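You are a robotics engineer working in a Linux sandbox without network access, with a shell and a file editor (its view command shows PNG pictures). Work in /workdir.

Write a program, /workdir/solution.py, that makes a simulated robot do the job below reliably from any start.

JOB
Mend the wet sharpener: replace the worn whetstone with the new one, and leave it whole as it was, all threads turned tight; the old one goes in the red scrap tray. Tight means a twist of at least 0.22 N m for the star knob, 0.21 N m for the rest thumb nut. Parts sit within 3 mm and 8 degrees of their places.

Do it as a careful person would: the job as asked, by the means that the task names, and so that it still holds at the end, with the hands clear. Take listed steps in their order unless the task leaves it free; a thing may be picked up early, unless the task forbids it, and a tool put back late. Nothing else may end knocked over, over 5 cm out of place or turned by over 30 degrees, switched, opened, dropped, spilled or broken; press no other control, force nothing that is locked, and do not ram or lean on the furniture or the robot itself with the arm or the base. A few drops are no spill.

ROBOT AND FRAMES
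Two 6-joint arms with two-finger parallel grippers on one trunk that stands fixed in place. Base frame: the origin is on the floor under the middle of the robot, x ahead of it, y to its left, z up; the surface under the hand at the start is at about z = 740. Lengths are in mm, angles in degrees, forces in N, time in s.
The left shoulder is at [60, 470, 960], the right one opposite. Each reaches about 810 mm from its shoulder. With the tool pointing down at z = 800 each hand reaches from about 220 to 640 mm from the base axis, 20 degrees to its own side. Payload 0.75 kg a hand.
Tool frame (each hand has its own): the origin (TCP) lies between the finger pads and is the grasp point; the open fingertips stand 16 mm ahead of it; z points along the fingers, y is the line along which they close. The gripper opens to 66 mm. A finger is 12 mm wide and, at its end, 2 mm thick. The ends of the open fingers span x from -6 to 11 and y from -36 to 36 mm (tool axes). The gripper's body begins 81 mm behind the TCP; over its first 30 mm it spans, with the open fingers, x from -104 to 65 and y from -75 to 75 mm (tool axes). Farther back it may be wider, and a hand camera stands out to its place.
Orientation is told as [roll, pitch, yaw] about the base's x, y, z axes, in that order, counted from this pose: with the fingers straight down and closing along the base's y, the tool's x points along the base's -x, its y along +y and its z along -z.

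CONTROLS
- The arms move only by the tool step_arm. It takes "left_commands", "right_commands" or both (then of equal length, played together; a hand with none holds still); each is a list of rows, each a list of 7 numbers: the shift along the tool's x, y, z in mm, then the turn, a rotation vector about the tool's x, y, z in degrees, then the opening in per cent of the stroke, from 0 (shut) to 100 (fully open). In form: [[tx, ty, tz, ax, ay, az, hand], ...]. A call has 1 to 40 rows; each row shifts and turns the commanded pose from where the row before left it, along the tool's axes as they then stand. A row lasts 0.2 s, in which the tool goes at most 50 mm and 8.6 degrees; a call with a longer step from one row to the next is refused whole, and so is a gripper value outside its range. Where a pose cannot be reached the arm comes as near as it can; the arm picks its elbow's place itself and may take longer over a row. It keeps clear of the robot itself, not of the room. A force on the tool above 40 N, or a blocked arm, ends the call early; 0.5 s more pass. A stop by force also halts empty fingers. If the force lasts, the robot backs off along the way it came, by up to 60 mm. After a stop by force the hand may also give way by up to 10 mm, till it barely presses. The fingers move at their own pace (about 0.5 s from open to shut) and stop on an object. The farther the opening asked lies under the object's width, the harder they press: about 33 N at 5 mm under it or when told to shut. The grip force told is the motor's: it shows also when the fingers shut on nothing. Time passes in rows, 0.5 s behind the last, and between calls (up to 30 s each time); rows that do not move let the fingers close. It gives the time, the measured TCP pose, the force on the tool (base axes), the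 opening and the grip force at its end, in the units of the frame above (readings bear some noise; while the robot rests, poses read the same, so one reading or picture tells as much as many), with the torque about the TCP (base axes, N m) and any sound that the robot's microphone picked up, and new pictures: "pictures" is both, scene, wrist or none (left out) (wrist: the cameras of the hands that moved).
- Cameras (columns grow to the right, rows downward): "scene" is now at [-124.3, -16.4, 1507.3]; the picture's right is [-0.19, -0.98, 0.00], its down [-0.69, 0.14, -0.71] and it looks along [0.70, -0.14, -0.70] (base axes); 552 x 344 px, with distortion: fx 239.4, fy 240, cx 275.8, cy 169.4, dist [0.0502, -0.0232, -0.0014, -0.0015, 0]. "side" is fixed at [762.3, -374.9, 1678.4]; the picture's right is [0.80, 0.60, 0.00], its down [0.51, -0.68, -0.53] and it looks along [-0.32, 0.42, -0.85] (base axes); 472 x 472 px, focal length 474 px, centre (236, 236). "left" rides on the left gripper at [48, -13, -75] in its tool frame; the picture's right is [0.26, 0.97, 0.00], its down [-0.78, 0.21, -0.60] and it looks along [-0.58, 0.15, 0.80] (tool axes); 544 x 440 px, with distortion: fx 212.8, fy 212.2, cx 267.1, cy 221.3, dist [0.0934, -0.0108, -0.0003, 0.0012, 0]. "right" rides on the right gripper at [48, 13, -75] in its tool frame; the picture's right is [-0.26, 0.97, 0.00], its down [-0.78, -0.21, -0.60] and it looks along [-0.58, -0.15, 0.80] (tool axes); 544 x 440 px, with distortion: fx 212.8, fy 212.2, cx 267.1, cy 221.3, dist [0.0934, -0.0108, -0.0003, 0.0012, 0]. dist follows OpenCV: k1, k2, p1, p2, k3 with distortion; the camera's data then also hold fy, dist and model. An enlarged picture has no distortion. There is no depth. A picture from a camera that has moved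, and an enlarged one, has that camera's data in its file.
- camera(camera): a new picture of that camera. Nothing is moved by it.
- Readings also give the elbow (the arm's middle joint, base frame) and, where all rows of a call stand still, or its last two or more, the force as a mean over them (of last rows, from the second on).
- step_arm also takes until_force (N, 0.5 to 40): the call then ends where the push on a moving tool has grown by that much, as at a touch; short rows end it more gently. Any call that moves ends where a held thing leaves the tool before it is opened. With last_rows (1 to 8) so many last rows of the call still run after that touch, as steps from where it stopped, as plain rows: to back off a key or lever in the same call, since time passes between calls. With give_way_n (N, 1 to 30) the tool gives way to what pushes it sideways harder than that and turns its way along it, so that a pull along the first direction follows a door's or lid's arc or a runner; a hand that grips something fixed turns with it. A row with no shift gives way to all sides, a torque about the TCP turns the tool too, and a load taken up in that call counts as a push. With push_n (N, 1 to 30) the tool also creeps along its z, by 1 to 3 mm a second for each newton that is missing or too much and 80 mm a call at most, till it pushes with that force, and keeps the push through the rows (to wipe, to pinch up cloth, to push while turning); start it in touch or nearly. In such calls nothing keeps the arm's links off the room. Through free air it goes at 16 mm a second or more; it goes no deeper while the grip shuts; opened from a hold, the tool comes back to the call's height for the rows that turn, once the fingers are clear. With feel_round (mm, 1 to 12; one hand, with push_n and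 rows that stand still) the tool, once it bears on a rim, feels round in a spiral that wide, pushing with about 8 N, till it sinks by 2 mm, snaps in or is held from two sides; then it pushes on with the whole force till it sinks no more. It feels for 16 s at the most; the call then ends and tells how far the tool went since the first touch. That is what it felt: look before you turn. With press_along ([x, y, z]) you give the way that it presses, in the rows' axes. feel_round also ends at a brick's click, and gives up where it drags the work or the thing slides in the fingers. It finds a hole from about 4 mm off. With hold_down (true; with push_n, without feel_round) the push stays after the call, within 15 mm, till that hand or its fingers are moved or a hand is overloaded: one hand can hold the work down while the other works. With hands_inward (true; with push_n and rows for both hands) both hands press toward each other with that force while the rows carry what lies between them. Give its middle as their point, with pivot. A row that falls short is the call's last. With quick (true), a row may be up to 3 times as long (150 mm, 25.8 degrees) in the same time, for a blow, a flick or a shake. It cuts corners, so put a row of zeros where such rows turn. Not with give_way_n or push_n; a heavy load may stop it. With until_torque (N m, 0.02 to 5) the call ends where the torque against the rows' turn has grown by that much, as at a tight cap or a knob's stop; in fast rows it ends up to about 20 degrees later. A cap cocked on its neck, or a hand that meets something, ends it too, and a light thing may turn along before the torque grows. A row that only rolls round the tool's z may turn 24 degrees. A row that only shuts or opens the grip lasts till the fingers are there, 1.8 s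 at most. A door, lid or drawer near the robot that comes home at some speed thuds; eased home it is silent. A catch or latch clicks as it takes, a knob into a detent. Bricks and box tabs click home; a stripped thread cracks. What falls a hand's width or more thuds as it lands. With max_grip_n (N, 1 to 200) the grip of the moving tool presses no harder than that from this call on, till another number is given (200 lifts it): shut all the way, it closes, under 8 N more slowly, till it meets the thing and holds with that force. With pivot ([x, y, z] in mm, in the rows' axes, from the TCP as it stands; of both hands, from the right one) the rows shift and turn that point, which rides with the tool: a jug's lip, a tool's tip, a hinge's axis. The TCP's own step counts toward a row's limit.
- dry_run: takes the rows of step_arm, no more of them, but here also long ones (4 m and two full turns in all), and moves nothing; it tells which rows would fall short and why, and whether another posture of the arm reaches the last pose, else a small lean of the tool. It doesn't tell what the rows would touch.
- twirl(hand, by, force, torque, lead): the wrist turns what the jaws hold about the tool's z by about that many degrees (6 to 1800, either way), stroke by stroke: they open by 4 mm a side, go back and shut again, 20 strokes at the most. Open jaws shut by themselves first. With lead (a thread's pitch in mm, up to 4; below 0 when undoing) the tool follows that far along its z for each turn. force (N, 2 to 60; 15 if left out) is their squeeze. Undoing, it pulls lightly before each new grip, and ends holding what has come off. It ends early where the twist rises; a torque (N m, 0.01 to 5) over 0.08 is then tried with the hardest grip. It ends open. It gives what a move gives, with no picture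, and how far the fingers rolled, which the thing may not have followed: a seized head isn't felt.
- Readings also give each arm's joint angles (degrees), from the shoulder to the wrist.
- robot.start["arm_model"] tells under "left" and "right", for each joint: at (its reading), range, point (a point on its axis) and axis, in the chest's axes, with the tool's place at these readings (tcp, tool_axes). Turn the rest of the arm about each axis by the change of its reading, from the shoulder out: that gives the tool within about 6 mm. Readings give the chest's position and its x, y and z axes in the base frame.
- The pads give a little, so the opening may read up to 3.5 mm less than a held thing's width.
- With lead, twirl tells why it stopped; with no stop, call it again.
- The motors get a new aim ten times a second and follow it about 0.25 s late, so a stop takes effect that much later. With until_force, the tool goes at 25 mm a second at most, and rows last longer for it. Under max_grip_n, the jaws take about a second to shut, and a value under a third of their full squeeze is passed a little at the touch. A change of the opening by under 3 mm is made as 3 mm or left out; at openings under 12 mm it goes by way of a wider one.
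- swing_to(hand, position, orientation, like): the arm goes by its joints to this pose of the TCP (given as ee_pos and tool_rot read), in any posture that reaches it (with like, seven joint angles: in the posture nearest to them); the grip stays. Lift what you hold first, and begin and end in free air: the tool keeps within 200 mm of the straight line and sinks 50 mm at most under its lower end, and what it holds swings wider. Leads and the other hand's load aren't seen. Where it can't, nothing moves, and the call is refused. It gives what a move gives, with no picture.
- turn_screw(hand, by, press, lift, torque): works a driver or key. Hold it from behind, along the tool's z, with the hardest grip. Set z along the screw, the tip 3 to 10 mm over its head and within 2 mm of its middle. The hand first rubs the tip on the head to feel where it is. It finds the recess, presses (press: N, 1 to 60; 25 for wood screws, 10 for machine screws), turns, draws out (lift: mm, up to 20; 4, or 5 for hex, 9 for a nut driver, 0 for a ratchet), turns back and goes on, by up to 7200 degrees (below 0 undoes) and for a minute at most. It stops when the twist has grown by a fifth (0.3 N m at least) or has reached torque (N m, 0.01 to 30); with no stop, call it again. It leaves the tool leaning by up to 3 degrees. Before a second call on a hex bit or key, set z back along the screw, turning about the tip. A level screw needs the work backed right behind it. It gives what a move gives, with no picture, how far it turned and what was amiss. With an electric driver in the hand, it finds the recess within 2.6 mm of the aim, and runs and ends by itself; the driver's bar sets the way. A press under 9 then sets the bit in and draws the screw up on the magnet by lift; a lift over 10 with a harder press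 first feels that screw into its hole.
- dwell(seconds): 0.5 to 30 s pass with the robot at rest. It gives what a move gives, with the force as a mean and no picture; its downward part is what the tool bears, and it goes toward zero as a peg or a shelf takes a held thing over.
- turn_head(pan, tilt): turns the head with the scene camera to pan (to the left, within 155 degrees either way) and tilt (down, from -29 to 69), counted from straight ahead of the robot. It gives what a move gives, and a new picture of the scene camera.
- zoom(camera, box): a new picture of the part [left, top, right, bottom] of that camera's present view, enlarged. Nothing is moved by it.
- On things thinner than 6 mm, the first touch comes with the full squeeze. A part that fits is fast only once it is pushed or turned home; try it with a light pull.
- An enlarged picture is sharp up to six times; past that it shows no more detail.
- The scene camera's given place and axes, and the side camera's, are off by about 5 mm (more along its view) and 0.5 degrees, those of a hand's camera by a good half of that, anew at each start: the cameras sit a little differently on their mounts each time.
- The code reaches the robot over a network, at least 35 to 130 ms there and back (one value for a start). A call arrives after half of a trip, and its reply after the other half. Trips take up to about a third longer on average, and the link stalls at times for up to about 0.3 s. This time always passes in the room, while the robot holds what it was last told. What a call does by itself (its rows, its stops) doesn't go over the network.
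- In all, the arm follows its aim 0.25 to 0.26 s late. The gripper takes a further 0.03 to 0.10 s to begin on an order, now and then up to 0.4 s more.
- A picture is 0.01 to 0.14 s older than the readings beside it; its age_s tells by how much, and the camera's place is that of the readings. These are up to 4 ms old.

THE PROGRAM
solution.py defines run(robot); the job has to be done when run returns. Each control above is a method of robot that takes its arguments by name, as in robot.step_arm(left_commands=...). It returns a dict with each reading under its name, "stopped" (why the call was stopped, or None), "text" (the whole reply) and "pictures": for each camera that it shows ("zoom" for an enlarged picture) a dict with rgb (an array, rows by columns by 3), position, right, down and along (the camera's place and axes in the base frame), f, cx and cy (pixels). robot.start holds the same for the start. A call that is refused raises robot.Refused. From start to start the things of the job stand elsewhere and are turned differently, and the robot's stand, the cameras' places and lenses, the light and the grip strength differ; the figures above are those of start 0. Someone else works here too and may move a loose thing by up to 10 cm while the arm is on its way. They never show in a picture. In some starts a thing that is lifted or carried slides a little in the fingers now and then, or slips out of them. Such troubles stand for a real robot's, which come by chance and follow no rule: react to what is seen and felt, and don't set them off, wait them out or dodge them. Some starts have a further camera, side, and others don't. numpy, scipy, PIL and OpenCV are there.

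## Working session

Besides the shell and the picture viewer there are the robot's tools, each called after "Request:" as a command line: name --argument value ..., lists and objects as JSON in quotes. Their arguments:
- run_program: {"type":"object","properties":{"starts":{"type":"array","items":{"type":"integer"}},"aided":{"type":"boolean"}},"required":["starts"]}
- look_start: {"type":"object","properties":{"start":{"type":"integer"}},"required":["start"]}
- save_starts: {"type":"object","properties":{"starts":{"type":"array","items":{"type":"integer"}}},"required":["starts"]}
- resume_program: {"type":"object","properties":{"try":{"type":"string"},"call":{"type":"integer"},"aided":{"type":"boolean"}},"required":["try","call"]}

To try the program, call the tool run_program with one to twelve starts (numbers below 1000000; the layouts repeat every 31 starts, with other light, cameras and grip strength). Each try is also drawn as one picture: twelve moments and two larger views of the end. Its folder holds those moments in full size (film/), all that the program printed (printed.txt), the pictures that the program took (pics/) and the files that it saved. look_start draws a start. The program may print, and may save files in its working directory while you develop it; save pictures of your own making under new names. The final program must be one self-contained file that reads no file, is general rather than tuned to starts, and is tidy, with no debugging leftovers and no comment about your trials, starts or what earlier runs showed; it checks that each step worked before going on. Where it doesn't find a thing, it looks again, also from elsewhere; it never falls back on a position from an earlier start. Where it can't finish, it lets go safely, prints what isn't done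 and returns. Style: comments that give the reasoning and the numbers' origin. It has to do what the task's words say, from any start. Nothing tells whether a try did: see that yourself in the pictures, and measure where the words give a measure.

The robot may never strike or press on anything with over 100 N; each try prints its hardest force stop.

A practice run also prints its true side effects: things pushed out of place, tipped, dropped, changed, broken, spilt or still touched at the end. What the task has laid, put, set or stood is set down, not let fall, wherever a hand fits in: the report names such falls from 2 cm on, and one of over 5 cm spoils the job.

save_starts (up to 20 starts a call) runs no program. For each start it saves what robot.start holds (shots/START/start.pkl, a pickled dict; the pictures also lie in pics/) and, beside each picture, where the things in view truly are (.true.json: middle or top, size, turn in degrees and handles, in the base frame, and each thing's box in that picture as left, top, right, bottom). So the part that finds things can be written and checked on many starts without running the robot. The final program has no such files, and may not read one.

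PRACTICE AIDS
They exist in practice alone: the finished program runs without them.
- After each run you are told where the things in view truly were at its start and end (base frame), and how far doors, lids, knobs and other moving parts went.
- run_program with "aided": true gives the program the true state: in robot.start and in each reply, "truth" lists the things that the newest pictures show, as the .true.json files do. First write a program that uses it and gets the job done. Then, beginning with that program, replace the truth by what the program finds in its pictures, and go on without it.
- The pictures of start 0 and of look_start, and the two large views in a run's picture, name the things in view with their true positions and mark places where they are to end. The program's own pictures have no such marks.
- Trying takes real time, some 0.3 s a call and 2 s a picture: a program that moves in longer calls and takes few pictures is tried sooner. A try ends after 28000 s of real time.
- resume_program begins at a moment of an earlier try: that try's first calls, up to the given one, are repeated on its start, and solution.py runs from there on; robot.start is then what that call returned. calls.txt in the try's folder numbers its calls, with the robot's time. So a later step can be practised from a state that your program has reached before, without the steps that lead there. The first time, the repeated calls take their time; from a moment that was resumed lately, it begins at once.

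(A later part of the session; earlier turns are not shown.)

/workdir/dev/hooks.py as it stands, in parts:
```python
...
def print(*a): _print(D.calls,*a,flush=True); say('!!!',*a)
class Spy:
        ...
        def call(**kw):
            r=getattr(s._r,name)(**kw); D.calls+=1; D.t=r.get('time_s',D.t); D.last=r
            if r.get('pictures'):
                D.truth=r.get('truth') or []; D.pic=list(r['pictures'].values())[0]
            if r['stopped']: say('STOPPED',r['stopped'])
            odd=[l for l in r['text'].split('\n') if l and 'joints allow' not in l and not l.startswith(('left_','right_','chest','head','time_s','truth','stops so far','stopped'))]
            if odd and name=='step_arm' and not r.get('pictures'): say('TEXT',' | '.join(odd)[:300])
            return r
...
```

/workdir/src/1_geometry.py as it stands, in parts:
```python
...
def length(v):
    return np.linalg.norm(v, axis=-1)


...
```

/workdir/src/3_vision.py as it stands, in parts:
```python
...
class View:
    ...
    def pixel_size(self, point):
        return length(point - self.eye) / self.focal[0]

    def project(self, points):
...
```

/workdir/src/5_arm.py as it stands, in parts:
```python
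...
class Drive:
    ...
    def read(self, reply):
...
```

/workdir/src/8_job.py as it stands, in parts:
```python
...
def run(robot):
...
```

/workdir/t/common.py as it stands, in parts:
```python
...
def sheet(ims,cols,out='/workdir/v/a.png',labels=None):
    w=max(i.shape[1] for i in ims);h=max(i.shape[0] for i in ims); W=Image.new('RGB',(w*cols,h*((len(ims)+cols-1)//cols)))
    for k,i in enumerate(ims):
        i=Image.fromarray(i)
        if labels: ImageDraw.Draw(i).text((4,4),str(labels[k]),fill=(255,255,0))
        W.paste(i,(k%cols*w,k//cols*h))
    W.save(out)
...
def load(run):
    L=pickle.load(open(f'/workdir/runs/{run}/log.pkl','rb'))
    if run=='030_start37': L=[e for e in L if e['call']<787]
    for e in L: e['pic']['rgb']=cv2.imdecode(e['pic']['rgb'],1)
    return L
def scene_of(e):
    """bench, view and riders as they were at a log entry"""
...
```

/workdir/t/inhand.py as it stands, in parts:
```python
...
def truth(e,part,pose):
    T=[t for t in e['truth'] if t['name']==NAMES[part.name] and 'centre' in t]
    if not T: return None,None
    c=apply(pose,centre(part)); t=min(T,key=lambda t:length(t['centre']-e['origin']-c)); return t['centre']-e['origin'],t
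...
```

```bash
cd /workdir; for s in 69 70 71 72; do echo "=========== $s"; grep -h "DROPP\|cands\|plan \|!!!\|UNSEEN [lrsd][eitr][fga]\|BAD" runs/032_start$s/dbg.txt | grep -v "scrap tray\|new stone" | cut -c1-240; done
```

```text
=========== 69
  45 DROPPED drip feeder [  5.85 175.2  109.34] 20
  47 !!! Trying to take off the drip feeder: forced drop.
  52   cands drip feeder cpu 72 [(82, 0.94, [-27.0, 184.0, -1.0], 1), (7, 0.32, [122.0, 213.0, 58.0], 86), (7, 0.27, [130.0, 281.0, 56.0], 91)] TRUE [([-49.0, 190.0, 36.0], 0)]
  54   cands drip feeder cpu 4 [(83, 0.99, [-27.0, 185.0, -2.0], 1), (26, 0.59, [-17.0, 220.0, 28.0], 89), (14, 0.44, [-76.0, 195.0, 27.0], 89)] TRUE [([-49.0, 190.0, 36.0], 0)]
 128 DROPPED left thumb nut [-19.83 300.89  74.74] 30
 130 !!! Trying to take off the left thumb nut: forced drop.
 135   cands left thumb nut cpu 5 [(41, 1.0, [-19.0, 293.0, 1.0], 1), (35, 0.75, [-12.0, 304.0, 14.0], 91), (32, 0.73, [-28.0, 301.0, 13.0], 86)] TRUE [([-19.0, 293.0, 8.0], 0), ([-47.0, -95.0, 129.0], 0)]
 137   cands left thumb nut cpu 1 [(49, 0.93, [-19.0, 293.0, -1.0], 0), (28, 0.61, [-31.0, 293.0, 13.0], 84), (22, 0.53, [-18.0, 291.0, 20.0], 175)] TRUE [([-19.0, 293.0, 8.0], 0), ([-47.0, -95.0, 129.0], 0)]
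 223 DROPPED right thumb nut [ -59.7  -290.66   71.61] 45
 225 !!! Trying to take off the right thumb nut: forced drop.
 230   cands right thumb nut cpu 4 [(41, 1.0, [-52.0, -303.0, -0.0], 1), (31, 0.72, [-60.0, -313.0, 14.0], 85), (31, 0.7, [-52.0, -303.0, 15.0], 177)] TRUE [([-19.0, 293.0, 8.0], 0), ([-52.0, -303.0, 8.0], 0)]
 232   cands right thumb nut cpu 1 [(40, 0.9, [-72.0, -281.0, 0.0], 1), (27, 0.64, [-77.0, -292.0, 14.0], 87), (25, 0.59, [-64.0, -291.0, 14.0], 90)] TRUE [([-19.0, 293.0, 8.0], 0), ([-71.0, -281.0, 8.0], 0)]
 255 DROPPED tool rest [ -15.98 -287.44  129.41] 0
 257 !!! Trying to take off the tool rest: forced drop.
 262   cands tool rest cpu 168 [(128, 0.84, [19.0, -225.0, 18.0], 7), (88, 0.69, [19.0, -230.0, 28.0], 3), (72, 0.61, [20.0, -237.0, 42.0], 19)] TRUE [([21.0, -226.0, 27.0], 7)]
 264   cands tool rest cpu 8 [(154, 0.9, [26.0, -202.0, 18.0], 7), (124, 0.8, [28.0, -206.0, 31.0], 1), (100, 0.7, [29.0, -208.0, 37.0], 18)] TRUE [([28.0, -203.0, 26.0], 7)]
 266   seen tool rest 0.81 200 [  25.73 -201.92   21.79] err [-0.8  1.2  5.4] yaw 89.7/270.0 tilt 8.7/7 BAD
 270   seen tool rest 0.89 243 [  20.65 -201.88   22.15] err [-6.3  1.2  5.8] yaw 89.8/270.0 tilt 6.4/7 BAD
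 278   held tool rest 0.78 143 [ 0.14  0.4   0.85 -0.32 -0.32  0.24]  err [-1.1 -6.   3.9] yaw 179.8/0.0 tilt 0.4/1 BAD
 369 DROPPED star knob [-31.8  193.57 157.55] 45
 371 !!! Trying to take off the star knob: forced drop.
 376   cands star knob cpu 6 [(20, 0.83, [-16.0, 187.0, 78.0], 55), (19, 0.91, [-27.0, 193.0, 69.0], 1), (17, 0.76, [-29.0, 181.0, 79.0], 57)] TRUE [([-24.0, 193.0, 86.0], 45)]
 378   cands star knob cpu 1 [(27, 0.82, [-27.0, 192.0, 71.0], 3), (25, 0.75, [-17.0, 188.0, 78.0], 52), (19, 0.62, [-32.0, 181.0, 78.0], 55)] TRUE [([-24.0, 193.0, 86.0], 45)]
 378   seen star knob 0.82 33 [-27.11 192.27  71.22] err [-3.1 -0.1 -4.3] yaw 37.6/56.0 tilt 3.4/45 BAD
 380   seen star knob 0.85 39 [-27.25 192.95  70.32] err [-3.2 -0.  -5.2] yaw 33.3/56.0 tilt 0.1/45 BAD
 384   seen star knob 0.59 35 [-26.41 191.46  70.14] err [-2.4 -1.5 -5.4] yaw 30.6/56.0 tilt 0.2/45 BAD
 391   held star knob 0.51 33 [0. 0. 0. 0. 0. 0.]  err [-3.1 -0.1 -6.1] yaw -0.0/25.0 tilt 0.3/45 BAD
 400   seen star knob 0.65 31 [100.83  81.83  75.02] err [-2.1  2.9 -2.5] yaw 3.1/25.0 tilt 0.4/45 BAD
 431 !!! END t 839.7 wall 1992 cpu 335
=========== 70
 144 DROPPED left thumb nut [-58.89 179.76  84.99] 0
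 146 !!! Trying to take off the left thumb nut: forced drop.
 151   cands left thumb nut cpu 4 [(41, 1.0, [-59.0, 181.0, 1.0], 1), (32, 0.73, [-68.0, 190.0, 14.0], 90), (28, 0.67, [-59.0, 181.0, 16.0], 176)] TRUE [([-59.0, 180.0, 8.0], 0), ([-47.0, -95.0, 129.0], 0)]
 154   cands left thumb nut cpu 1 [(15, 0.44, [-73.0, 191.0, 13.0], 78), (12, 0.39, [-65.0, 192.0, 13.0], 88), (8, 0.33, [-53.0, 203.0, 13.0], 92)] TRUE [([23.0, 153.0, 8.0], 0), ([-47.0, -95.0, 129.0], 0)]
 154   UNSEEN left thumb nut 0.44 34 [-73.16 191.4   12.63] err [-92.4  31.5   6.3] yaw 119.2/81.0 tilt 78.2/0 BAD
 156   cands left thumb nut cpu 11 [(39, 0.98, [24.0, 153.0, -0.0], 2), (34, 0.73, [30.0, 155.0, 17.0], 174), (27, 0.8, [32.0, 153.0, 13.0], 88)] TRUE [([23.0, 153.0, 8.0], 0), ([-47.0, -95.0, 129.0], 0)]
 157   cands left thumb nut cpu 12 [(23, 0.73, [-61.0, -91.0, 136.0], 3), (18, 0.52, [-36.0, 8.0, 148.0], 179), (11, 0.42, [114.0, -18.0, 131.0], 179)] TRUE [([23.0, 153.0, 8.0], 0), ([-47.0, -95.0, 129.0], 0)]
 160   cands left thumb nut cpu 1 [(37, 0.81, [24.0, 153.0, -0.0], 3), (29, 0.61, [25.0, 151.0, 17.0], 178), (21, 0.58, [26.0, 144.0, 14.0], 85)] TRUE [([23.0, 153.0, 8.0], 0), ([-47.0, -95.0, 129.0], 0)]
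 366 DROPPED star knob [ -76.89 -131.28  155.94] 45
 368 !!! Trying to take off the star knob: forced drop.
 374   cands star knob cpu 7 [(23, 0.77, [-9.0, -25.0, 118.0], 56), (21, 0.63, [-45.0, -101.0, 139.0], 56), (15, 0.64, [-36.0, -174.0, 24.0], 95)] TRUE [([-72.0, -234.0, 17.0], 90)]
 376   cands star knob cpu 2 [(28, 0.72, [12.0, -50.0, 121.0], 90), (28, 0.72, [4.0, -28.0, 118.0], 88), (22, 0.65, [0.0, -39.0, 116.0], 61)] TRUE [([-72.0, -234.0, 17.0], 90)]
 376   seen star knob 0.72 39 [ 11.57 -50.15 121.33] err [ 78.2 192.8 104.3] yaw -164.2/62.0 tilt 89.8/90 BAD
 376   plan star knob cpu 1 lie [1. 0. 0.] ('left', array([ 0.39, -0.66, -0.64]), array([-0.64,  0.  , -0.77]))
 380   UNSEEN star knob 0.29 14 [  6.44 -53.56 119.87] err [ 71.2 188.1 102.9] yaw -148.5/62.0 tilt 90.0/90 BAD
 382   cands star knob cpu 7 [(23, 0.76, [-52.0, -72.0, 135.0], 179), (13, 0.58, [110.0, -8.0, 136.0], 179), (12, 0.69, [108.0, -12.0, 129.0], 89)] TRUE [([-72.0, -234.0, 17.0], 90)]
 386   cands star knob cpu 1 [(18, 0.52, [-67.0, -86.0, 108.0], 56), (16, 0.43, [-55.0, -98.0, 139.0], 58), (16, 0.42, [-45.0, -79.0, 157.0], 177)] TRUE [([-72.0, -234.0, 17.0], 90)]
 386   UNSEEN star knob 0.52 35 [-67.39 -86.16 108.43] err [ 10.2 154.6  97.2] yaw -127.2/62.0 tilt 56.4/90 BAD
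 388   cands star knob cpu 1 [(17, 0.56, [111.0, -15.0, 123.0], 62), (15, 0.53, [83.0, -3.0, 121.0], 56), (14, 0.52, [90.0, 17.0, 122.0], 57)] TRUE [([-72.0, -234.0, 17.0], 90)]
 388   seen star knob 0.56 31 [110.92 -15.46 122.83] err [192.2 218.6 110.8] yaw -179.3/62.0 tilt 61.7/90 BAD
 388   plan star knob cpu 0 lie [-0.71  0.52  0.47] ('right', array([ 0.38,  0.59, -0.71]), array([ 1.,  0., -0.]))
 391   UNSEEN star knob 0.33 23 [106.99 -17.18 122.61] err [187.8 215.7 111.2] yaw 46.2/62.0 tilt 57.8/90 BAD
 393   cands star knob cpu 6 [(20, 0.75, [211.0, -10.0, 107.0], 179), (16, 0.83, [221.0, 17.0, 99.0], 91), (15, 0.66, [218.0, -3.0, 118.0], 179)] TRUE [([-72.0, -234.0, 17.0], 90)]
 400   cands star knob cpu 0 [] TRUE [([-72.0, -234.0, 17.0], 90)]
 404   cands star knob cpu 0 [] TRUE [([-72.0, -234.0, 17.0], 90)]
 407   cands star knob cpu 0 [] TRUE [([-72.0, -234.0, 17.0], 90)]
 408 !!! Trying to take off the star knob: stopped in row 40 (left hand): the arm was blocked; the commanded pose is now the measured one.
 412   cands star knob cpu 4 [(16, 0.7, [41.0, 25.0, 125.0], 178), (16, 0.67, [14.0, 90.0, 100.0], 59), (14, 0.63, [52.0, 26.0, 125.0], 179)] TRUE [([-72.0, -234.0, 17.0], 90)]
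 414   cands star knob cpu 1 [(17, 0.73, [35.0, 28.0, 119.0], 91), (16, 0.7, [52.0, 26.0, 125.0], 179), (14, 0.6, [39.0, 46.0, 111.0], 56)] TRUE [([-72.0, -234.0, 17.0], 90)]
 414   seen star knob 0.73 24 [ 35.    28.31 119.01] err [116.4 267.  101.8] yaw -8.1/62.0 tilt 88.9/90 BAD
 414   plan star knob cpu 0 lie [1. 0. 0.] None
 414   plan star knob cpu 0 lie [1. 0. 0.] ('right', array([ 0.57,  0.29, -0.77]), array([-0.77,  0.  ,  0.64]))
 418   UNSEEN star knob 0.24 18 [ 30.32  22.92 119.48] err [111.3 262.3 102.5] yaw 96.6/62.0 tilt 90.0/90 BAD
 420   cands star knob cpu 7 [(16, 0.8, [165.0, -22.0, 122.0], 56), (14, 0.55, [-9.0, -18.0, 139.0], 177), (14, 0.71, [148.0, -15.0, 115.0], 3)] TRUE [([-72.0, -234.0, 17.0], 90)]
 425   cands star knob cpu 0 [(12, 0.76, [132.0, 3.0, 120.0], 55), (7, 0.57, [135.0, 4.0, 121.0], 91), (7, 0.61, [146.0, -6.0, 114.0], 57)] TRUE [([-72.0, -234.0, 17.0], 90)]
 425   seen star knob 0.76 16 [132.26   3.49 120.27] err [212.8 239.  109.2] yaw -166.2/62.0 tilt 55.4/90 BAD
 425   plan star knob cpu 0 lie [ 0.82 -0.03  0.57] ('right', array([ 0.55,  0.14, -0.82]), array([-1.,  0., -0.]))
 426 !!! Trying to take off the star knob: stopped in row 22 (left hand): the arm was blocked; the commanded pose is now the measured one.
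 430   cands star knob cpu 0 [] TRUE [([-72.0, -234.0, 17.0], 90)]
 432   cands star knob cpu 19 [(17, 0.74, [0.0, 0.0, 123.0], 0), (17, 0.68, [18.0, 143.0, 28.0], 94), (16, 0.63, [65.0, -6.0, 118.0], 90)] TRUE [([-72.0, -234.0, 17.0], 90)]
 433   cands star knob cpu 18 [(20, 0.83, [-5.0, 0.0, 120.0], 1), (15, 0.7, [-100.0, -363.0, 85.0], 90), (15, 0.58, [-107.0, -266.0, 37.0], 178)] TRUE [([-72.0, -234.0, 17.0], 90)]
 435   cands star knob cpu 1 [(18, 0.57, [-2.0, -15.0, 135.0], 88), (18, 0.56, [-13.0, -5.0, 134.0], 92), (17, 0.57, [-9.0, -1.0, 127.0], 91)] TRUE [([-72.0, -234.0, 17.0], 90)]
 435   seen star knob 0.57 32 [ -1.65 -15.28 134.82] err [ 71.4 229.2 118.2] yaw -99.7/62.0 tilt 88.1/90 BAD
 435   plan star knob cpu 2 lie [1. 0. 0.] ('left', array([-0.08, -0.76, -0.64]), array([-0.64,  0.  , -0.77]))
 438   seen star knob 0.56 20 [ -0.01   0.06 130.26] err [ 73.5 244.5 113.2] yaw 155.7/62.0 tilt 89.9/90 BAD
 438   plan star knob cpu 1 lie [1. 0. 0.] ('left', array([-0.11, -0.76, -0.64]), array([-0.64,  0.  , -0.77]))
 441   UNSEEN star knob 0.47 20 [  0.11  -0.13 131.25] err [ 75.1 243.9 114.3] yaw -35.4/62.0 tilt 89.9/90 BAD
 443   cands star knob cpu 5 [(17, 0.71, [-71.0, -91.0, 114.0], 58), (16, 0.64, [30.0, 35.0, 114.0], 59), (15, 0.77, [0.0, -0.0, 123.0], 0)] TRUE [([-72.0, -234.0, 17.0], 90)]
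 447   cands star knob cpu 1 [(33, 0.7, [-52.0, -107.0, 127.0], 6), (27, 0.6, [-53.0, -110.0, 132.0], 178), (26, 0.74, [-65.0, -85.0, 113.0], 56)] TRUE [([-72.0, -234.0, 17.0], 90)]
 447   seen star knob 0.7 47 [ -52.23 -107.05  127.3 ] err [ 20.5 127.7 120.7] yaw 27.6/62.0 tilt 5.7/90 BAD
 450   UNSEEN star knob 0.36 8 [ -50.76 -103.66   75.03] err [ 21.3 130.3  68.5] yaw -85.3/62.0 tilt 0.1/90 BAD
 452   cands star knob cpu 6 [(18, 0.71, [-56.0, -173.0, 24.0], 89), (17, 0.62, [-53.0, -104.0, 157.0], 177), (13, 0.53, [-46.0, -110.0, 157.0], 177)] TRUE [([-72.0, -234.0, 17.0], 90)]
 454   cands star knob cpu 1 [(17, 0.56, [-59.0, -185.0, 18.0], 58), (17, 0.52, [-45.0, -178.0, 26.0], 175), (15, 0.53, [-44.0, -172.0, 24.0], 90)] TRUE [([-72.0, -234.0, 17.0], 90)]
 454   seen star knob 0.56 30 [ -58.72 -184.53   17.51] err [21.9 47.2  6. ] yaw 161.0/62.0 tilt 58.2/90 BAD
 454   plan star knob cpu 0 lie [0.85 0.   0.53] ('right', array([-0.3 ,  0.09, -0.95]), array([-0.64,  0.  , -0.77]))
 457   UNSEEN star knob 0.43 25 [ -55.33 -188.1    16.09] err [25.2 43.3  4.6] yaw 163.0/62.0 tilt 58.1/90 BAD
 459   cands star knob cpu 6 [(30, 0.8, [-31.0, -111.0, 119.0], 54), (27, 0.79, [-52.0, -112.0, 134.0], 175), (20, 0.65, [-42.0, -107.0, 134.0], 57)] TRUE [([-72.0, -234.0, 17.0], 90)]
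 461   cands star knob cpu 1 [(26, 0.67, [-24.0, -94.0, 100.0], 56), (26, 0.66, [-29.0, -103.0, 114.0], 52), (24, 0.58, [-53.0, -118.0, 121.0], 89)] TRUE [([-72.0, -234.0, 17.0], 90)]
 461   seen star knob 0.67 39 [-24.08 -93.84  99.97] err [ 50.2 148.6  88.8] yaw -105.9/62.0 tilt 56.1/90 BAD
 461 !!! Trying to take off the star knob: it does not lie where it was seen.
 465   cands star knob cpu 6 [(21, 0.74, [-6.0, -7.0, 126.0], 56), (20, 0.68, [-7.0, -19.0, 140.0], 179), (16, 0.69, [-65.0, -16.0, 125.0], 178)] TRUE [([-72.0, -234.0, 17.0], 90)]
 467   cands star knob cpu 2 [(24, 0.67, [-9.0, -5.0, 127.0], 53), (17, 0.54, [-15.0, -2.0, 135.0], 91), (17, 0.58, [-8.0, -2.0, 125.0], 91)] TRUE [([-72.0, -234.0, 17.0], 90)]
 467   seen star knob 0.67 36 [ -8.55  -4.67 126.82] err [ 71.1 225.9 116.1] yaw 152.7/62.0 tilt 53.1/90 BAD
 467   plan star knob cpu 1 lie [-0.66  0.45  0.6 ] ('right', array([-0.12,  0.45, -0.89]), array([ 0.64,  0.  , -0.77]))
 470   UNSEEN star knob 0.37 21 [  0.24  -0.06 130.14] err [ 80.  229.6 118.7] yaw 24.6/62.0 tilt 58.0/90 BAD
 472   cands star knob cpu 9 [(15, 0.66, [-34.0, 43.0, 112.0], 58), (15, 0.64, [-66.0, 78.0, 115.0], 91), (15, 0.64, [113.0, -21.0, 136.0], 179)] TRUE [([-72.0, -234.0, 17.0], 90)]
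 474   cands star knob cpu 2 [(26, 0.7, [-21.0, 42.0, 109.0], 58), (23, 0.61, [-38.0, 35.0, 125.0], 179), (22, 0.65, [-18.0, 60.0, 120.0], 93)] TRUE [([-72.0, -234.0, 17.0], 90)]
 474   seen star knob 0.7 37 [-21.05  41.79 109.41] err [ 49.6 284.6  98. ] yaw -78.3/62.0 tilt 57.8/90 BAD
 474   plan star knob cpu 2 lie [0.85 0.   0.53] ('left', array([ 0.05, -0.3 , -0.95]), array([-0.64,  0.  , -0.77]))
 477   UNSEEN star knob 0.53 9 [-22.21  40.08 112.67] err [ 47.6 282.7 101.3] yaw -75.9/62.0 tilt 57.9/90 BAD
 479   cands star knob cpu 5 [(18, 0.68, [-41.0, -3.0, 120.0], 86), (16, 0.8, [91.0, 23.0, 116.0], 1), (15, 0.66, [50.0, 34.0, 120.0], 90)] TRUE [([-72.0, -234.0, 17.0], 90)]
 481   cands star knob cpu 2 [(21, 0.63, [-41.0, 3.0, 119.0], 90), (21, 0.59, [-50.0, -4.0, 123.0], 90), (14, 0.48, [-49.0, 4.0, 127.0], 178)] TRUE [([-72.0, -234.0, 17.0], 90)]
 481   seen star knob 0.63 34 [-41.42   2.92 119.07] err [ 20.7 233.3 102.1] yaw 108.2/62.0 tilt 89.9/90 BAD
 481   plan star knob cpu 1 lie [1. 0. 0.] ('right', array([ 0.6 ,  0.22, -0.77]), array([-0.77,  0.  , -0.64]))
 485   UNSEEN star knob 0.42 24 [-43.49  -2.86 119.54] err [ 18.5 228.  102.5] yaw -139.7/62.0 tilt 89.8/90 BAD
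 487   cands star knob cpu 5 [(23, 0.77, [25.0, 4.0, 115.0], 58), (14, 0.57, [-62.0, 73.0, 122.0], 180), (13, 0.61, [-32.0, 24.0, 113.0], 58)] TRUE [([-72.0, -234.0, 17.0], 90)]
 489   cands star knob cpu 1 [(24, 0.68, [26.0, -1.0, 113.0], 54), (16, 0.54, [35.0, -15.0, 130.0], 177), (16, 0.55, [47.0, -11.0, 113.0], 61)] TRUE [([-72.0, -234.0, 17.0], 90)]
 489   seen star knob 0.68 36 [ 26.5   -0.73 112.7 ] err [106.9 234.6 101.9] yaw -166.3/62.0 tilt 53.8/90 BAD
 489   plan star knob cpu 0 lie [ 0.81 -0.04  0.59] ('right', array([ 0.57,  0.14, -0.81]), array([-1.,  0., -0.]))
 491   UNSEEN star knob 0.37 23 [ 25.87  -0.96 112.36] err [106.8 233.4 100.9] yaw -177.7/62.0 tilt 58.1/90 BAD
 493   cands star knob cpu 8 [(19, 0.76, [136.0, 37.0, 129.0], 91), (17, 0.81, [144.0, 38.0, 119.0], 58), (16, 0.78, [-6.0, 99.0, 104.0], 94)] TRUE [([-72.0, -234.0, 17.0], 90)]
 495   cands star knob cpu 1 [(15, 0.6, [119.0, 6.0, 114.0], 0), (14, 0.53, [128.0, 14.0, 122.0], 57), (11, 0.43, [137.0, 31.0, 129.0], 89)] TRUE [([-72.0, -234.0, 17.0], 90)]
 495   seen star knob 0.6 25 [119.23   5.67 114.2 ] err [191.2 239.7 107.7] yaw 39.7/62.0 tilt 0.5/90 BAD
 495 !!! Trying to take off the star knob: it does not lie where it was seen.
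 499   cands star knob cpu 6 [(25, 0.82, [159.0, 8.0, 136.0], 177), (23, 0.77, [134.0, 6.0, 120.0], 54), (16, 0.68, [202.0, 62.0, 66.0], 90)] TRUE [([-72.0, -234.0, 17.0], 90)]
 503   cands star knob cpu 0 [] TRUE [([-72.0, -234.0, 17.0], 90)]
 507   cands star knob cpu 1 [(16, 0.58, [130.0, -8.0, 122.0], 57), (15, 0.53, [141.0, 10.0, 123.0], 89), (12, 0.45, [129.0, -2.0, 130.0], 90)] TRUE [([-72.0, -234.0, 17.0], 90)]
 507   seen star knob 0.58 28 [130.48  -8.13 121.72] err [194.8 221.4 110.4] yaw 29.7/62.0 tilt 57.3/90 BAD
 507   plan star knob cpu 0 lie [0.85 0.   0.53] None
 507   plan star knob cpu 0 lie [0.85 0.   0.53] None
 509 !!! END t 1209.5 wall 2185 cpu 294
=========== 71
  45 DROPPED drip feeder [   0.06 -236.91  109.73] 20
  47 !!! Trying to take off the drip feeder: forced drop.
  52   cands drip feeder cpu 68 [(93, 1.0, [13.0, -269.0, 2.0], 0), (36, 0.67, [3.0, -307.0, 40.0], 92), (18, 0.45, [33.0, -277.0, 49.0], 92)] TRUE [([7.0, -290.0, 40.0], 0)]
  54   cands drip feeder cpu 3 [(81, 0.98, [13.0, -268.0, 2.0], 0), (16, 0.48, [-1.0, -319.0, 45.0], 90), (10, 0.37, [-39.0, -259.0, 29.0], 90)] TRUE [([7.0, -290.0, 40.0], 0)]
  56   UNSEEN drip feeder 0.16 21 [   8.65 -265.19    4.  ] err [-81.6  21.5   0.2] yaw 76.7/74.0 tilt 0.3/0 BAD
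  58   cands drip feeder cpu 61 [(70, 0.95, [91.0, -286.0, 3.0], 2), (20, 0.62, [60.0, -283.0, 28.0], 93), (18, 0.57, [53.0, -271.0, 30.0], 86)] TRUE [([85.0, -308.0, 40.0], 0)]
  60   cands drip feeder cpu 3 [(93, 1.0, [92.0, -286.0, 3.0], 1), (14, 0.53, [76.0, -335.0, 32.0], 87), (8, 0.35, [53.0, -315.0, 29.0], 92)] TRUE [([85.0, -308.0, 40.0], 0)]
 168 DROPPED left thumb nut [-16.9  274.57  66.92] 45
 170 !!! Trying to take off the left thumb nut: forced drop.
 175   cands left thumb nut cpu 3 [(42, 1.0, [1.0, 274.0, 6.0], 2), (35, 0.75, [-11.0, 272.0, 13.0], 88), (23, 0.62, [11.0, 281.0, 25.0], 91)] TRUE [([2.0, 273.0, 8.0], 0), ([-47.0, -95.0, 129.0], 0)]
 177   cands left thumb nut cpu 1 [(45, 0.91, [2.0, 274.0, 2.0], 3), (32, 0.63, [1.0, 274.0, 27.0], 177), (24, 0.58, [-10.0, 274.0, 14.0], 87)] TRUE [([2.0, 273.0, 8.0], 0), ([-47.0, -95.0, 129.0], 0)]
 277 DROPPED right thumb nut [ -41.5  -262.78   67.18] 30
 279 !!! Trying to take off the right thumb nut: forced drop.
 284   cands right thumb nut cpu 5 [(41, 1.0, [-51.0, -261.0, 1.0], 1), (38, 0.79, [-47.0, -273.0, 14.0], 89), (31, 0.7, [-42.0, -270.0, 13.0], 88)] TRUE [([-91.0, 270.0, 8.0], 0), ([-51.0, -261.0, 8.0], 0)]
 286   cands right thumb nut cpu 1 [(46, 0.89, [-50.0, -261.0, -0.0], 0), (25, 0.57, [-59.0, -267.0, 14.0], 94), (22, 0.59, [-42.0, -254.0, 13.0], 85)] TRUE [([-91.0, 270.0, 8.0], 0), ([-51.0, -261.0, 8.0], 0)]
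 430 !!! END t 847.0 wall 1704 cpu 203
=========== 72
  44 DROPPED drip feeder [ -67.84 -328.78  106.74] 40
  46 !!! Trying to take off the drip feeder: forced drop.
  51   cands drip feeder cpu 63 [(73, 0.92, [-70.0, -310.0, 26.0], 86), (14, 0.46, [-73.0, -385.0, 25.0], 91), (8, 0.3, [-72.0, -337.0, -2.0], 2)] TRUE [([-72.0, -346.0, 47.0], 90)]
  53   cands drip feeder cpu 3 [(65, 0.9, [-70.0, -309.0, 26.0], 87), (25, 0.62, [-72.0, -372.0, 25.0], 91), (10, 0.32, [-74.0, -365.0, -2.0], 2)] TRUE [([-72.0, -346.0, 47.0], 90)]
  53   plan drip feeder cpu 1 lie [-1.   -0.    0.06] ('right', array([ 0.03,  0.6 , -0.8 ]), array([ 0.77, -0.  , -0.64]))
 196 DROPPED left thumb nut [ -86.98 -221.11   84.86] 0
 198 !!! Trying to take off the left thumb nut: forced drop.
 203   cands left thumb nut cpu 4 [(41, 1.0, [-90.0, -219.0, 0.0], 2), (30, 0.7, [-96.0, -231.0, 14.0], 86), (30, 0.7, [-103.0, -219.0, 14.0], 87)] TRUE [([-90.0, -220.0, 8.0], 0), ([-47.0, -95.0, 129.0], 0)]
 206   cands left thumb nut cpu 1 [(36, 0.8, [-89.0, -219.0, -2.0], 3), (21, 0.58, [-87.0, -209.0, 13.0], 86), (20, 0.51, [-88.0, -218.0, 19.0], 177)] TRUE [([-90.0, -220.0, 8.0], 0), ([-47.0, -95.0, 129.0], 0)]
 310 DROPPED tool rest [ -13.63 -176.26  118.17] 0
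 312 !!! Trying to take off the tool rest: forced drop.
 317   cands tool rest cpu 165 [(113, 0.85, [-27.0, -206.0, 23.0], 6), (100, 0.81, [-36.0, -206.0, 37.0], 11), (79, 0.69, [-23.0, -208.0, 45.0], 14)] TRUE [([-27.0, -205.0, 31.0], 4)]
 319   cands tool rest cpu 7 [(118, 0.79, [-28.0, -205.0, 22.0], 7), (94, 0.7, [-34.0, -205.0, 26.0], 15), (54, 0.52, [-16.0, -208.0, 42.0], 18)] TRUE [([-27.0, -205.0, 31.0], 4)]
 321   seen tool rest 0.79 176 [ -32.23 -205.39   18.97] err [-6.6 -0.3 -2.4] yaw 85.9/265.0 tilt 8.2/4 BAD
 325   seen tool rest 0.74 198 [ -32.44 -205.11   20.41] err [-6.6  0.1 -0.9] yaw 85.5/265.0 tilt 6.7/4 BAD
 333   held tool rest 0.75 94 [-0.01 -0.05 -0.64  0.19  1.29 -0.45]  err [-0.5 -6.8  0.1] yaw -179.3/0.0 tilt 1.5/2 BAD
 417 DROPPED star knob [ -19.63 -238.96  118.08] 45
 419 !!! Trying to take off the star knob: forced drop.
 425   cands star knob cpu 6 [(25, 0.83, [-38.0, -286.0, 37.0], 91), (17, 0.72, [-44.0, -253.0, 25.0], 54), (14, 0.62, [-59.0, -227.0, 25.0], 92)] TRUE [([-37.0, -257.0, 31.0], 52)]
 427   cands star knob cpu 2 [(19, 0.58, [-64.0, -308.0, 22.0], 88), (12, 0.55, [-25.0, -260.0, 20.0], 60), (12, 0.45, [-66.0, -306.0, 27.0], 60)] TRUE [([-37.0, -257.0, 31.0], 52)]
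 427   seen star knob 0.58 33 [ -63.89 -307.63   22.06] err [-16.5 -49.6  -8.6] yaw 179.7/-79.0 tilt 88.1/52 BAD
 427   plan star knob cpu 0 lie [1. 0. 0.] ('right', array([-0.64, -0.06, -0.77]), array([-0.77,  0.  , -0.64]))
 430   seen star knob 0.52 30 [ -64.68 -307.65   23.53] err [-17.2 -50.3  -7.6] yaw 7.2/-79.0 tilt 89.5/52 BAD
 435   UNSEEN star knob 0.48 36 [ -64.11 -309.28   23.36] err [-16.6 -56.2  -6.9] yaw 2.8/-75.0 tilt 88.4/56 BAD
 435 !!! Trying to take off the star knob: it is not between the fingers.
 439   cands star knob cpu 6 [(17, 0.81, [-39.0, -239.0, 21.0], 57), (16, 0.66, [-63.0, -222.0, 36.0], 87), (16, 0.6, [-48.0, -360.0, 79.0], 94)] TRUE [([-37.0, -249.0, 31.0], 52)]
 441   cands star knob cpu 2 [(25, 0.71, [-39.0, -226.0, 25.0], 91), (16, 0.59, [-24.0, -252.0, 22.0], 57), (15, 0.61, [-34.0, -251.0, 14.0], 2)] TRUE [([-37.0, -249.0, 31.0], 52)]
 441   seen star knob 0.71 36 [ -39.46 -225.75   24.8 ] err [-12.9  22.8  -6.3] yaw -170.0/-80.0 tilt 89.3/52 BAD
 441   plan star knob cpu 0 lie [1. 0. 0.] None
 441   plan star knob cpu 0 lie [1. 0. 0.] None
 442 !!! END t 938.4 wall 2071 cpu 353
```

```bash
cd /workdir; for s in 73 74 75 76; do echo "=========== $s"; grep -h "DROPP\|cands\|plan \|!!!\|UNSEEN [lrsd][eitr][fga]\|BAD" runs/032_start$s/dbg.txt | grep -v "scrap tray\|new stone" | cut -c1-200 | head -24; done; cat > t/crops.py <<'E'
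# crops.py part size RUN call... : crops round the true place
exec(open('/workdir/t/inhand.py').read().split("if __name__")[0])
ims=[];lab=[]; name=sys.argv[1]
for it in sys.argv[3:]:
    if 'start' in it: L={e['call']:e for e in load(it)}; run=it; continue
    e=L[int(it)]; b,v,Q,riders=scene_of(e); p=Q[name]; tc,t=truth(e,p,p.pose)
    u=v.project(tc).round().astype(int); r=int(float(sys.argv[2])/v.pixel_size(tc)); im=np.pad(e['pic']['rgb'],((r,r),(r,r),(0,0)))[max(u[1],0):u[1]+2*r,max(u[0],0):u[0]+2*r]
    if not im.size: print(it,'outside'); continue
    ims.append(cv2.resize(im,(300,300),interpolation=cv2.INTER_CUBIC)); lab.append(f"{run[-2:]} {it} tilt {t['tilt']} d {length(v.eye-tc):.0f}")
sheet(ims,5,labels=lab)
E
python t/crops.py "star knob" 45 032_start68 495 497 032_start69 376 378 380 400 032_start70 374 433 032_start72 425 427 439 032_start76 386 388 032_start73 368 370
```

```text
=========== 73
 131 DROPPED left thumb nut [-70.97 170.69  61.04] 0
 133 !!! Trying to take off the left thumb nut: forced drop.
 138   cands left thumb nut cpu 4 [(45, 0.85, [-84.0, 178.0, 14.0], 87), (42, 1.0, [-74.0, 172.0, 2.0], 0), (41, 0.8, [-74.0, 172.0, 17.0], 177)] TRUE [([-74.0, 171.0, 8.0], 0), ([-47.0, -95.0, 129.0]
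 141   cands left thumb nut cpu 1 [(50, 0.93, [-74.0, 172.0, 1.0], 1), (37, 0.68, [-74.0, 172.0, 18.0], 173), (29, 0.62, [-82.0, 178.0, 14.0], 93)] TRUE [([-74.0, 171.0, 8.0], 0), ([-47.0, -95.0, 129.
 250 DROPPED tool rest [ -0.42 326.96 112.9 ] 0
 252 !!! Trying to take off the tool rest: forced drop.
 257   cands tool rest cpu 168 [(148, 0.88, [-7.0, 332.0, 0.0], 1), (123, 0.77, [-2.0, 337.0, 20.0], 3), (118, 0.76, [-11.0, 331.0, 15.0], 5)] TRUE [([-7.0, 332.0, 9.0], 0)]
 259   cands tool rest cpu 8 [(150, 0.9, [-6.0, 332.0, 0.0], 1), (127, 0.79, [-3.0, 337.0, 20.0], 5), (120, 0.77, [-11.0, 331.0, 14.0], 6)] TRUE [([-7.0, 332.0, 9.0], 0)]
 360 DROPPED star knob [-34.97 163.61  73.07] 30
 362 !!! Trying to take off the star knob: forced drop.
 367   cands star knob cpu 7 [(28, 0.77, [-28.0, 102.0, 115.0], 57), (14, 0.66, [-78.0, 164.0, 24.0], 58), (13, 0.51, [-52.0, 119.0, 122.0], 179)] TRUE [([-26.0, 134.0, 17.0], 90)]
 370   cands star knob cpu 3 [(19, 0.4, [-36.0, 101.0, 159.0], 179), (18, 0.44, [-46.0, 88.0, 139.0], 89), (13, 0.43, [-54.0, 69.0, 141.0], 93)] TRUE [([-26.0, 134.0, 17.0], 90)]
 370   UNSEEN star knob 0.4 47 [-36.06 101.35 158.74] err [-10.1 -32.8 131.2] yaw -112.9/-79.0 tilt 0.7/90 BAD
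 373   cands star knob cpu 2 [(21, 0.57, [-75.0, 177.0, 38.0], 180), (18, 0.54, [-71.0, 186.0, 31.0], 90), (15, 0.5, [-76.0, 168.0, 31.0], 91)] TRUE [([-26.0, 134.0, 17.0], 90)]
 373   seen star knob 0.57 37 [-75.34 176.99  38.03] err [-49.4  43.   10.5] yaw -170.3/-79.0 tilt 0.5/90 BAD
 373   plan star knob cpu 1 lie [ 0.  0. -1.] ('left', array([-0.45, -0.46, -0.77]), array([-0.64,  0.  ,  0.77]))
 376   UNSEEN star knob 0.39 27 [-74.41 170.84  38.27] err [-48.3  36.7  10.8] yaw 37.4/-79.0 tilt 1.0/90 BAD
 378   cands star knob cpu 5 [(31, 0.83, [-36.0, 115.0, 129.0], 53), (23, 0.69, [-70.0, 99.0, 129.0], 54), (14, 0.57, [-72.0, 176.0, 37.0], 179)] TRUE [([-26.0, 134.0, 17.0], 90)]
 380   cands star knob cpu 2 [(21, 0.56, [-53.0, 82.0, 146.0], 88), (18, 0.53, [-41.0, 96.0, 138.0], 59), (18, 0.48, [-46.0, 107.0, 156.0], 178)] TRUE [([-26.0, 134.0, 17.0], 90)]
 380   seen star knob 0.56 38 [-53.21  82.39 145.7 ] err [-18.2 -46.2 129.1] yaw -170.3/-79.0 tilt 88.1/90 BAD
 380   plan star knob cpu 1 lie [1. 0. 0.] ('left', array([ 0.,  0., -1.]), array([-1.,  0., -0.]))
 383   UNSEEN star knob 0.48 15 [-47.83  78.74  90.08] err [-12.4 -50.7  73.1] yaw -171.2/-79.0 tilt 90.0/90 BAD
 385   cands star knob cpu 6 [(26, 0.82, [6.0, 68.0, 120.0], 90), (20, 0.75, [-55.0, 174.0, 24.0], 90), (16, 0.69, [-7.0, 5.0, 127.0], 55)] TRUE [([-26.0, 134.0, 17.0], 90)]
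 387   cands star knob cpu 2 [(22, 0.62, [1.0, 56.0, 113.0], 60), (21, 0.58, [2.0, 45.0, 124.0], 178), (20, 0.55, [12.0, 67.0, 127.0], 180)] TRUE [([-26.0, 134.0, 17.0], 90)]
=========== 74
 134 DROPPED left thumb nut [  6.15 194.2  109.02] 0
 136 !!! Trying to take off the left thumb nut: forced drop.
 141   cands left thumb nut cpu 4 [(41, 1.0, [4.0, 195.0, 0.0], 0), (35, 0.75, [5.0, 195.0, 16.0], 177), (35, 0.75, [-8.0, 197.0, 14.0], 86)] TRUE [([4.0, 195.0, 8.0], 0), ([-47.0, -95.0, 129.0], 0)]
 143   cands left thumb nut cpu 1 [(43, 0.86, [5.0, 195.0, -0.0], 1), (24, 0.55, [6.0, 195.0, 21.0], 175), (19, 0.49, [-3.0, 203.0, 13.0], 88)] TRUE [([4.0, 195.0, 8.0], 0), ([-47.0, -95.0, 129.0], 0)
 220 DROPPED right thumb nut [ -13.68 -312.91   85.27] 0
 222 !!! Trying to take off the right thumb nut: forced drop.
 227   cands right thumb nut cpu 5 [(40, 1.0, [29.0, -314.0, 4.0], 1), (39, 0.79, [29.0, -314.0, 20.0], 177), (33, 0.75, [25.0, -326.0, 17.0], 86)] TRUE [([4.0, 195.0, 8.0], 0), ([30.0, -314.0, 12.0],
 229   cands right thumb nut cpu 1 [(49, 0.79, [29.0, -313.0, 19.0], 179), (42, 0.86, [29.0, -315.0, 2.0], 7), (25, 0.63, [29.0, -305.0, 16.0], 85)] TRUE [([4.0, 195.0, 8.0], 0), ([30.0, -314.0, 12.0]
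 229   plan right thumb nut cpu 1 lie [ 0. -0. -1.] ('right', array([ 0.  ,  0.64, -0.77]), array([-0.64,  0.  ,  0.77]))
 249 !!! Trying to take off the right thumb nut: something holds the hand back.
 256 !!! Trying to take off the right thumb nut: something holds the hand back.
 262 !!! Trying to take off the right thumb nut: something holds the hand back.
 268 !!! Trying to take off the right thumb nut: something holds the hand back.
 274 !!! Trying to take off the right thumb nut: something holds the hand back.
 280 !!! Trying to let go: something holds the hand back.
 286 !!! Trying to let go: something holds the hand back.
 292 !!! Trying to let go: something holds the hand back.
 298 !!! Trying to let go: something holds the hand back.
 304 !!! Trying to let go: something holds the hand back.
 310 !!! Trying to let go: something holds the hand back.
 316 !!! END t 812.8 wall 1529 cpu 93
=========== 75
  50 DROPPED drip feeder [ 10.01 310.53 147.95] 20
  52 !!! Trying to take off the drip feeder: forced drop.
  58   cands drip feeder cpu 66 [(67, 0.89, [-30.0, 276.0, 26.0], 89), (18, 0.42, [49.0, 296.0, 30.0], 3), (6, 0.31, [26.0, 328.0, 56.0], 90)] TRUE [([-38.0, 318.0, 25.0], 90)]
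  60   cands drip feeder cpu 3 [(62, 0.86, [-31.0, 276.0, 27.0], 88), (31, 0.62, [-26.0, 275.0, 33.0], 88), (16, 0.41, [-17.0, 311.0, -0.0], 5)] TRUE [([-38.0, 318.0, 25.0], 90)]
  60   plan drip feeder cpu 1 lie [ 0. -1.  0.] ('left', array([-0.28, -0.71, -0.64]), array([ 0.  ,  0.64, -0.77]))
 205 DROPPED left thumb nut [-52.04 279.47  59.11] 45
 207 !!! Trying to take off the left thumb nut: forced drop.
 212   cands left thumb nut cpu 4 [(41, 1.0, [-37.0, 273.0, 1.0], 1), (30, 0.7, [-48.0, 267.0, 13.0], 89), (28, 0.67, [-37.0, 273.0, 16.0], 176)] TRUE [([-38.0, 273.0, 8.0], 0), ([-47.0, -95.0, 129.0]
 214   cands left thumb nut cpu 0 [(42, 0.87, [-36.0, 273.0, -1.0], 2), (35, 0.75, [-29.0, 268.0, 13.0], 82), (27, 0.61, [-48.0, 280.0, 14.0], 86)] TRUE [([-38.0, 273.0, 8.0], 0), ([-47.0, -95.0, 129.
 291 DROPPED right thumb nut [ -75.54 -153.86   92.61] 45
 293 !!! Trying to take off the right thumb nut: forced drop.
 298   cands right thumb nut cpu 4 [(41, 1.0, [-60.0, -155.0, 0.0], 1), (25, 0.63, [-60.0, -155.0, 16.0], 176), (18, 0.58, [-49.0, -149.0, 13.0], 91)] TRUE [([-37.0, 273.0, 8.0], 0), ([-60.0, -154.0, 
 301   cands right thumb nut cpu 1 [(23, 0.63, [-60.0, -154.0, -2.0], 0), (21, 0.55, [-48.0, -152.0, 12.0], 91), (18, 0.48, [-60.0, -152.0, 18.0], 178)] TRUE [([-37.0, 273.0, 8.0], 0), ([-60.0, -154.0
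 465 !!! END t 851.0 wall 1642 cpu 155
=========== 76
 222 DROPPED right thumb nut [  13.04 -262.84   48.71] 0
 224 !!! Trying to take off the right thumb nut: forced drop.
 229   cands right thumb nut cpu 6 [(41, 1.0, [15.0, -259.0, 4.0], 1), (33, 0.74, [4.0, -264.0, 18.0], 85), (29, 0.69, [11.0, -272.0, 17.0], 86)] TRUE [([-93.0, 273.0, 8.0], 0), ([15.0, -260.0, 12.0],
 231   cands right thumb nut cpu 1 [(45, 0.91, [15.0, -260.0, 4.0], 1), (31, 0.65, [3.0, -261.0, 18.0], 85), (28, 0.69, [23.0, -253.0, 17.0], 82)] TRUE [([-93.0, 273.0, 8.0], 0), ([15.0, -260.0, 12.0]
 378 DROPPED star knob [ -88.01 -290.07  108.73] 45
 380 !!! Trying to take off the star knob: forced drop.
 385   cands star knob cpu 6 [(18, 0.79, [-52.0, -305.0, 16.0], 57), (17, 0.76, [-56.0, -290.0, 14.0], 58), (16, 0.86, [-64.0, -302.0, 8.0], 1)] TRUE [([-64.0, -301.0, 19.0], 138)]
 387   cands star knob cpu 1 [(31, 0.61, [-78.0, -319.0, 73.0], 178), (30, 0.56, [-78.0, -320.0, 84.0], 180), (25, 0.56, [-69.0, -311.0, 70.0], 90)] TRUE [([-64.0, -301.0, 19.0], 138)]
 387   seen star knob 0.61 51 [ -77.57 -319.42   72.57] err [-13.6 -18.8  43.1] yaw -119.2/-65.0 tilt 2.0/138 BAD
 387   plan star knob cpu 1 lie [-0.  0. -1.] ('right', array([ 0.31,  0.56, -0.77]), array([-0.64,  0.  ,  0.77]))
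 390   seen star knob 0.58 25 [ -80.67 -318.68   20.94] err [-16.6 -17.6  -8.6] yaw -113.3/-65.0 tilt 0.4/138 BAD
 390   plan star knob cpu 0 lie [-0.  0. -1.] None
 390   plan star knob cpu 0 lie [-0.  0. -1.] None
 391 !!! END t 743.2 wall 1324 cpu 77Traceback (most recent call last):
  File "/workdir/t/crops.py", line 6, in <module>
    e=L[int(it)]; b,v,Q,riders=scene_of(e); p=Q[name]; tc,t=truth(e,p,p.pose)
      ~^^^^^^^^^
KeyError: 386
```

```bash
cd /workdir; python t/crops.py "star knob" 45 032_start68 495 497 032_start69 376 378 380 400 032_start70 374 433 032_start72 425 427 439 032_start76 385 387 032_start73 367 370
```

```text
(no output)
```

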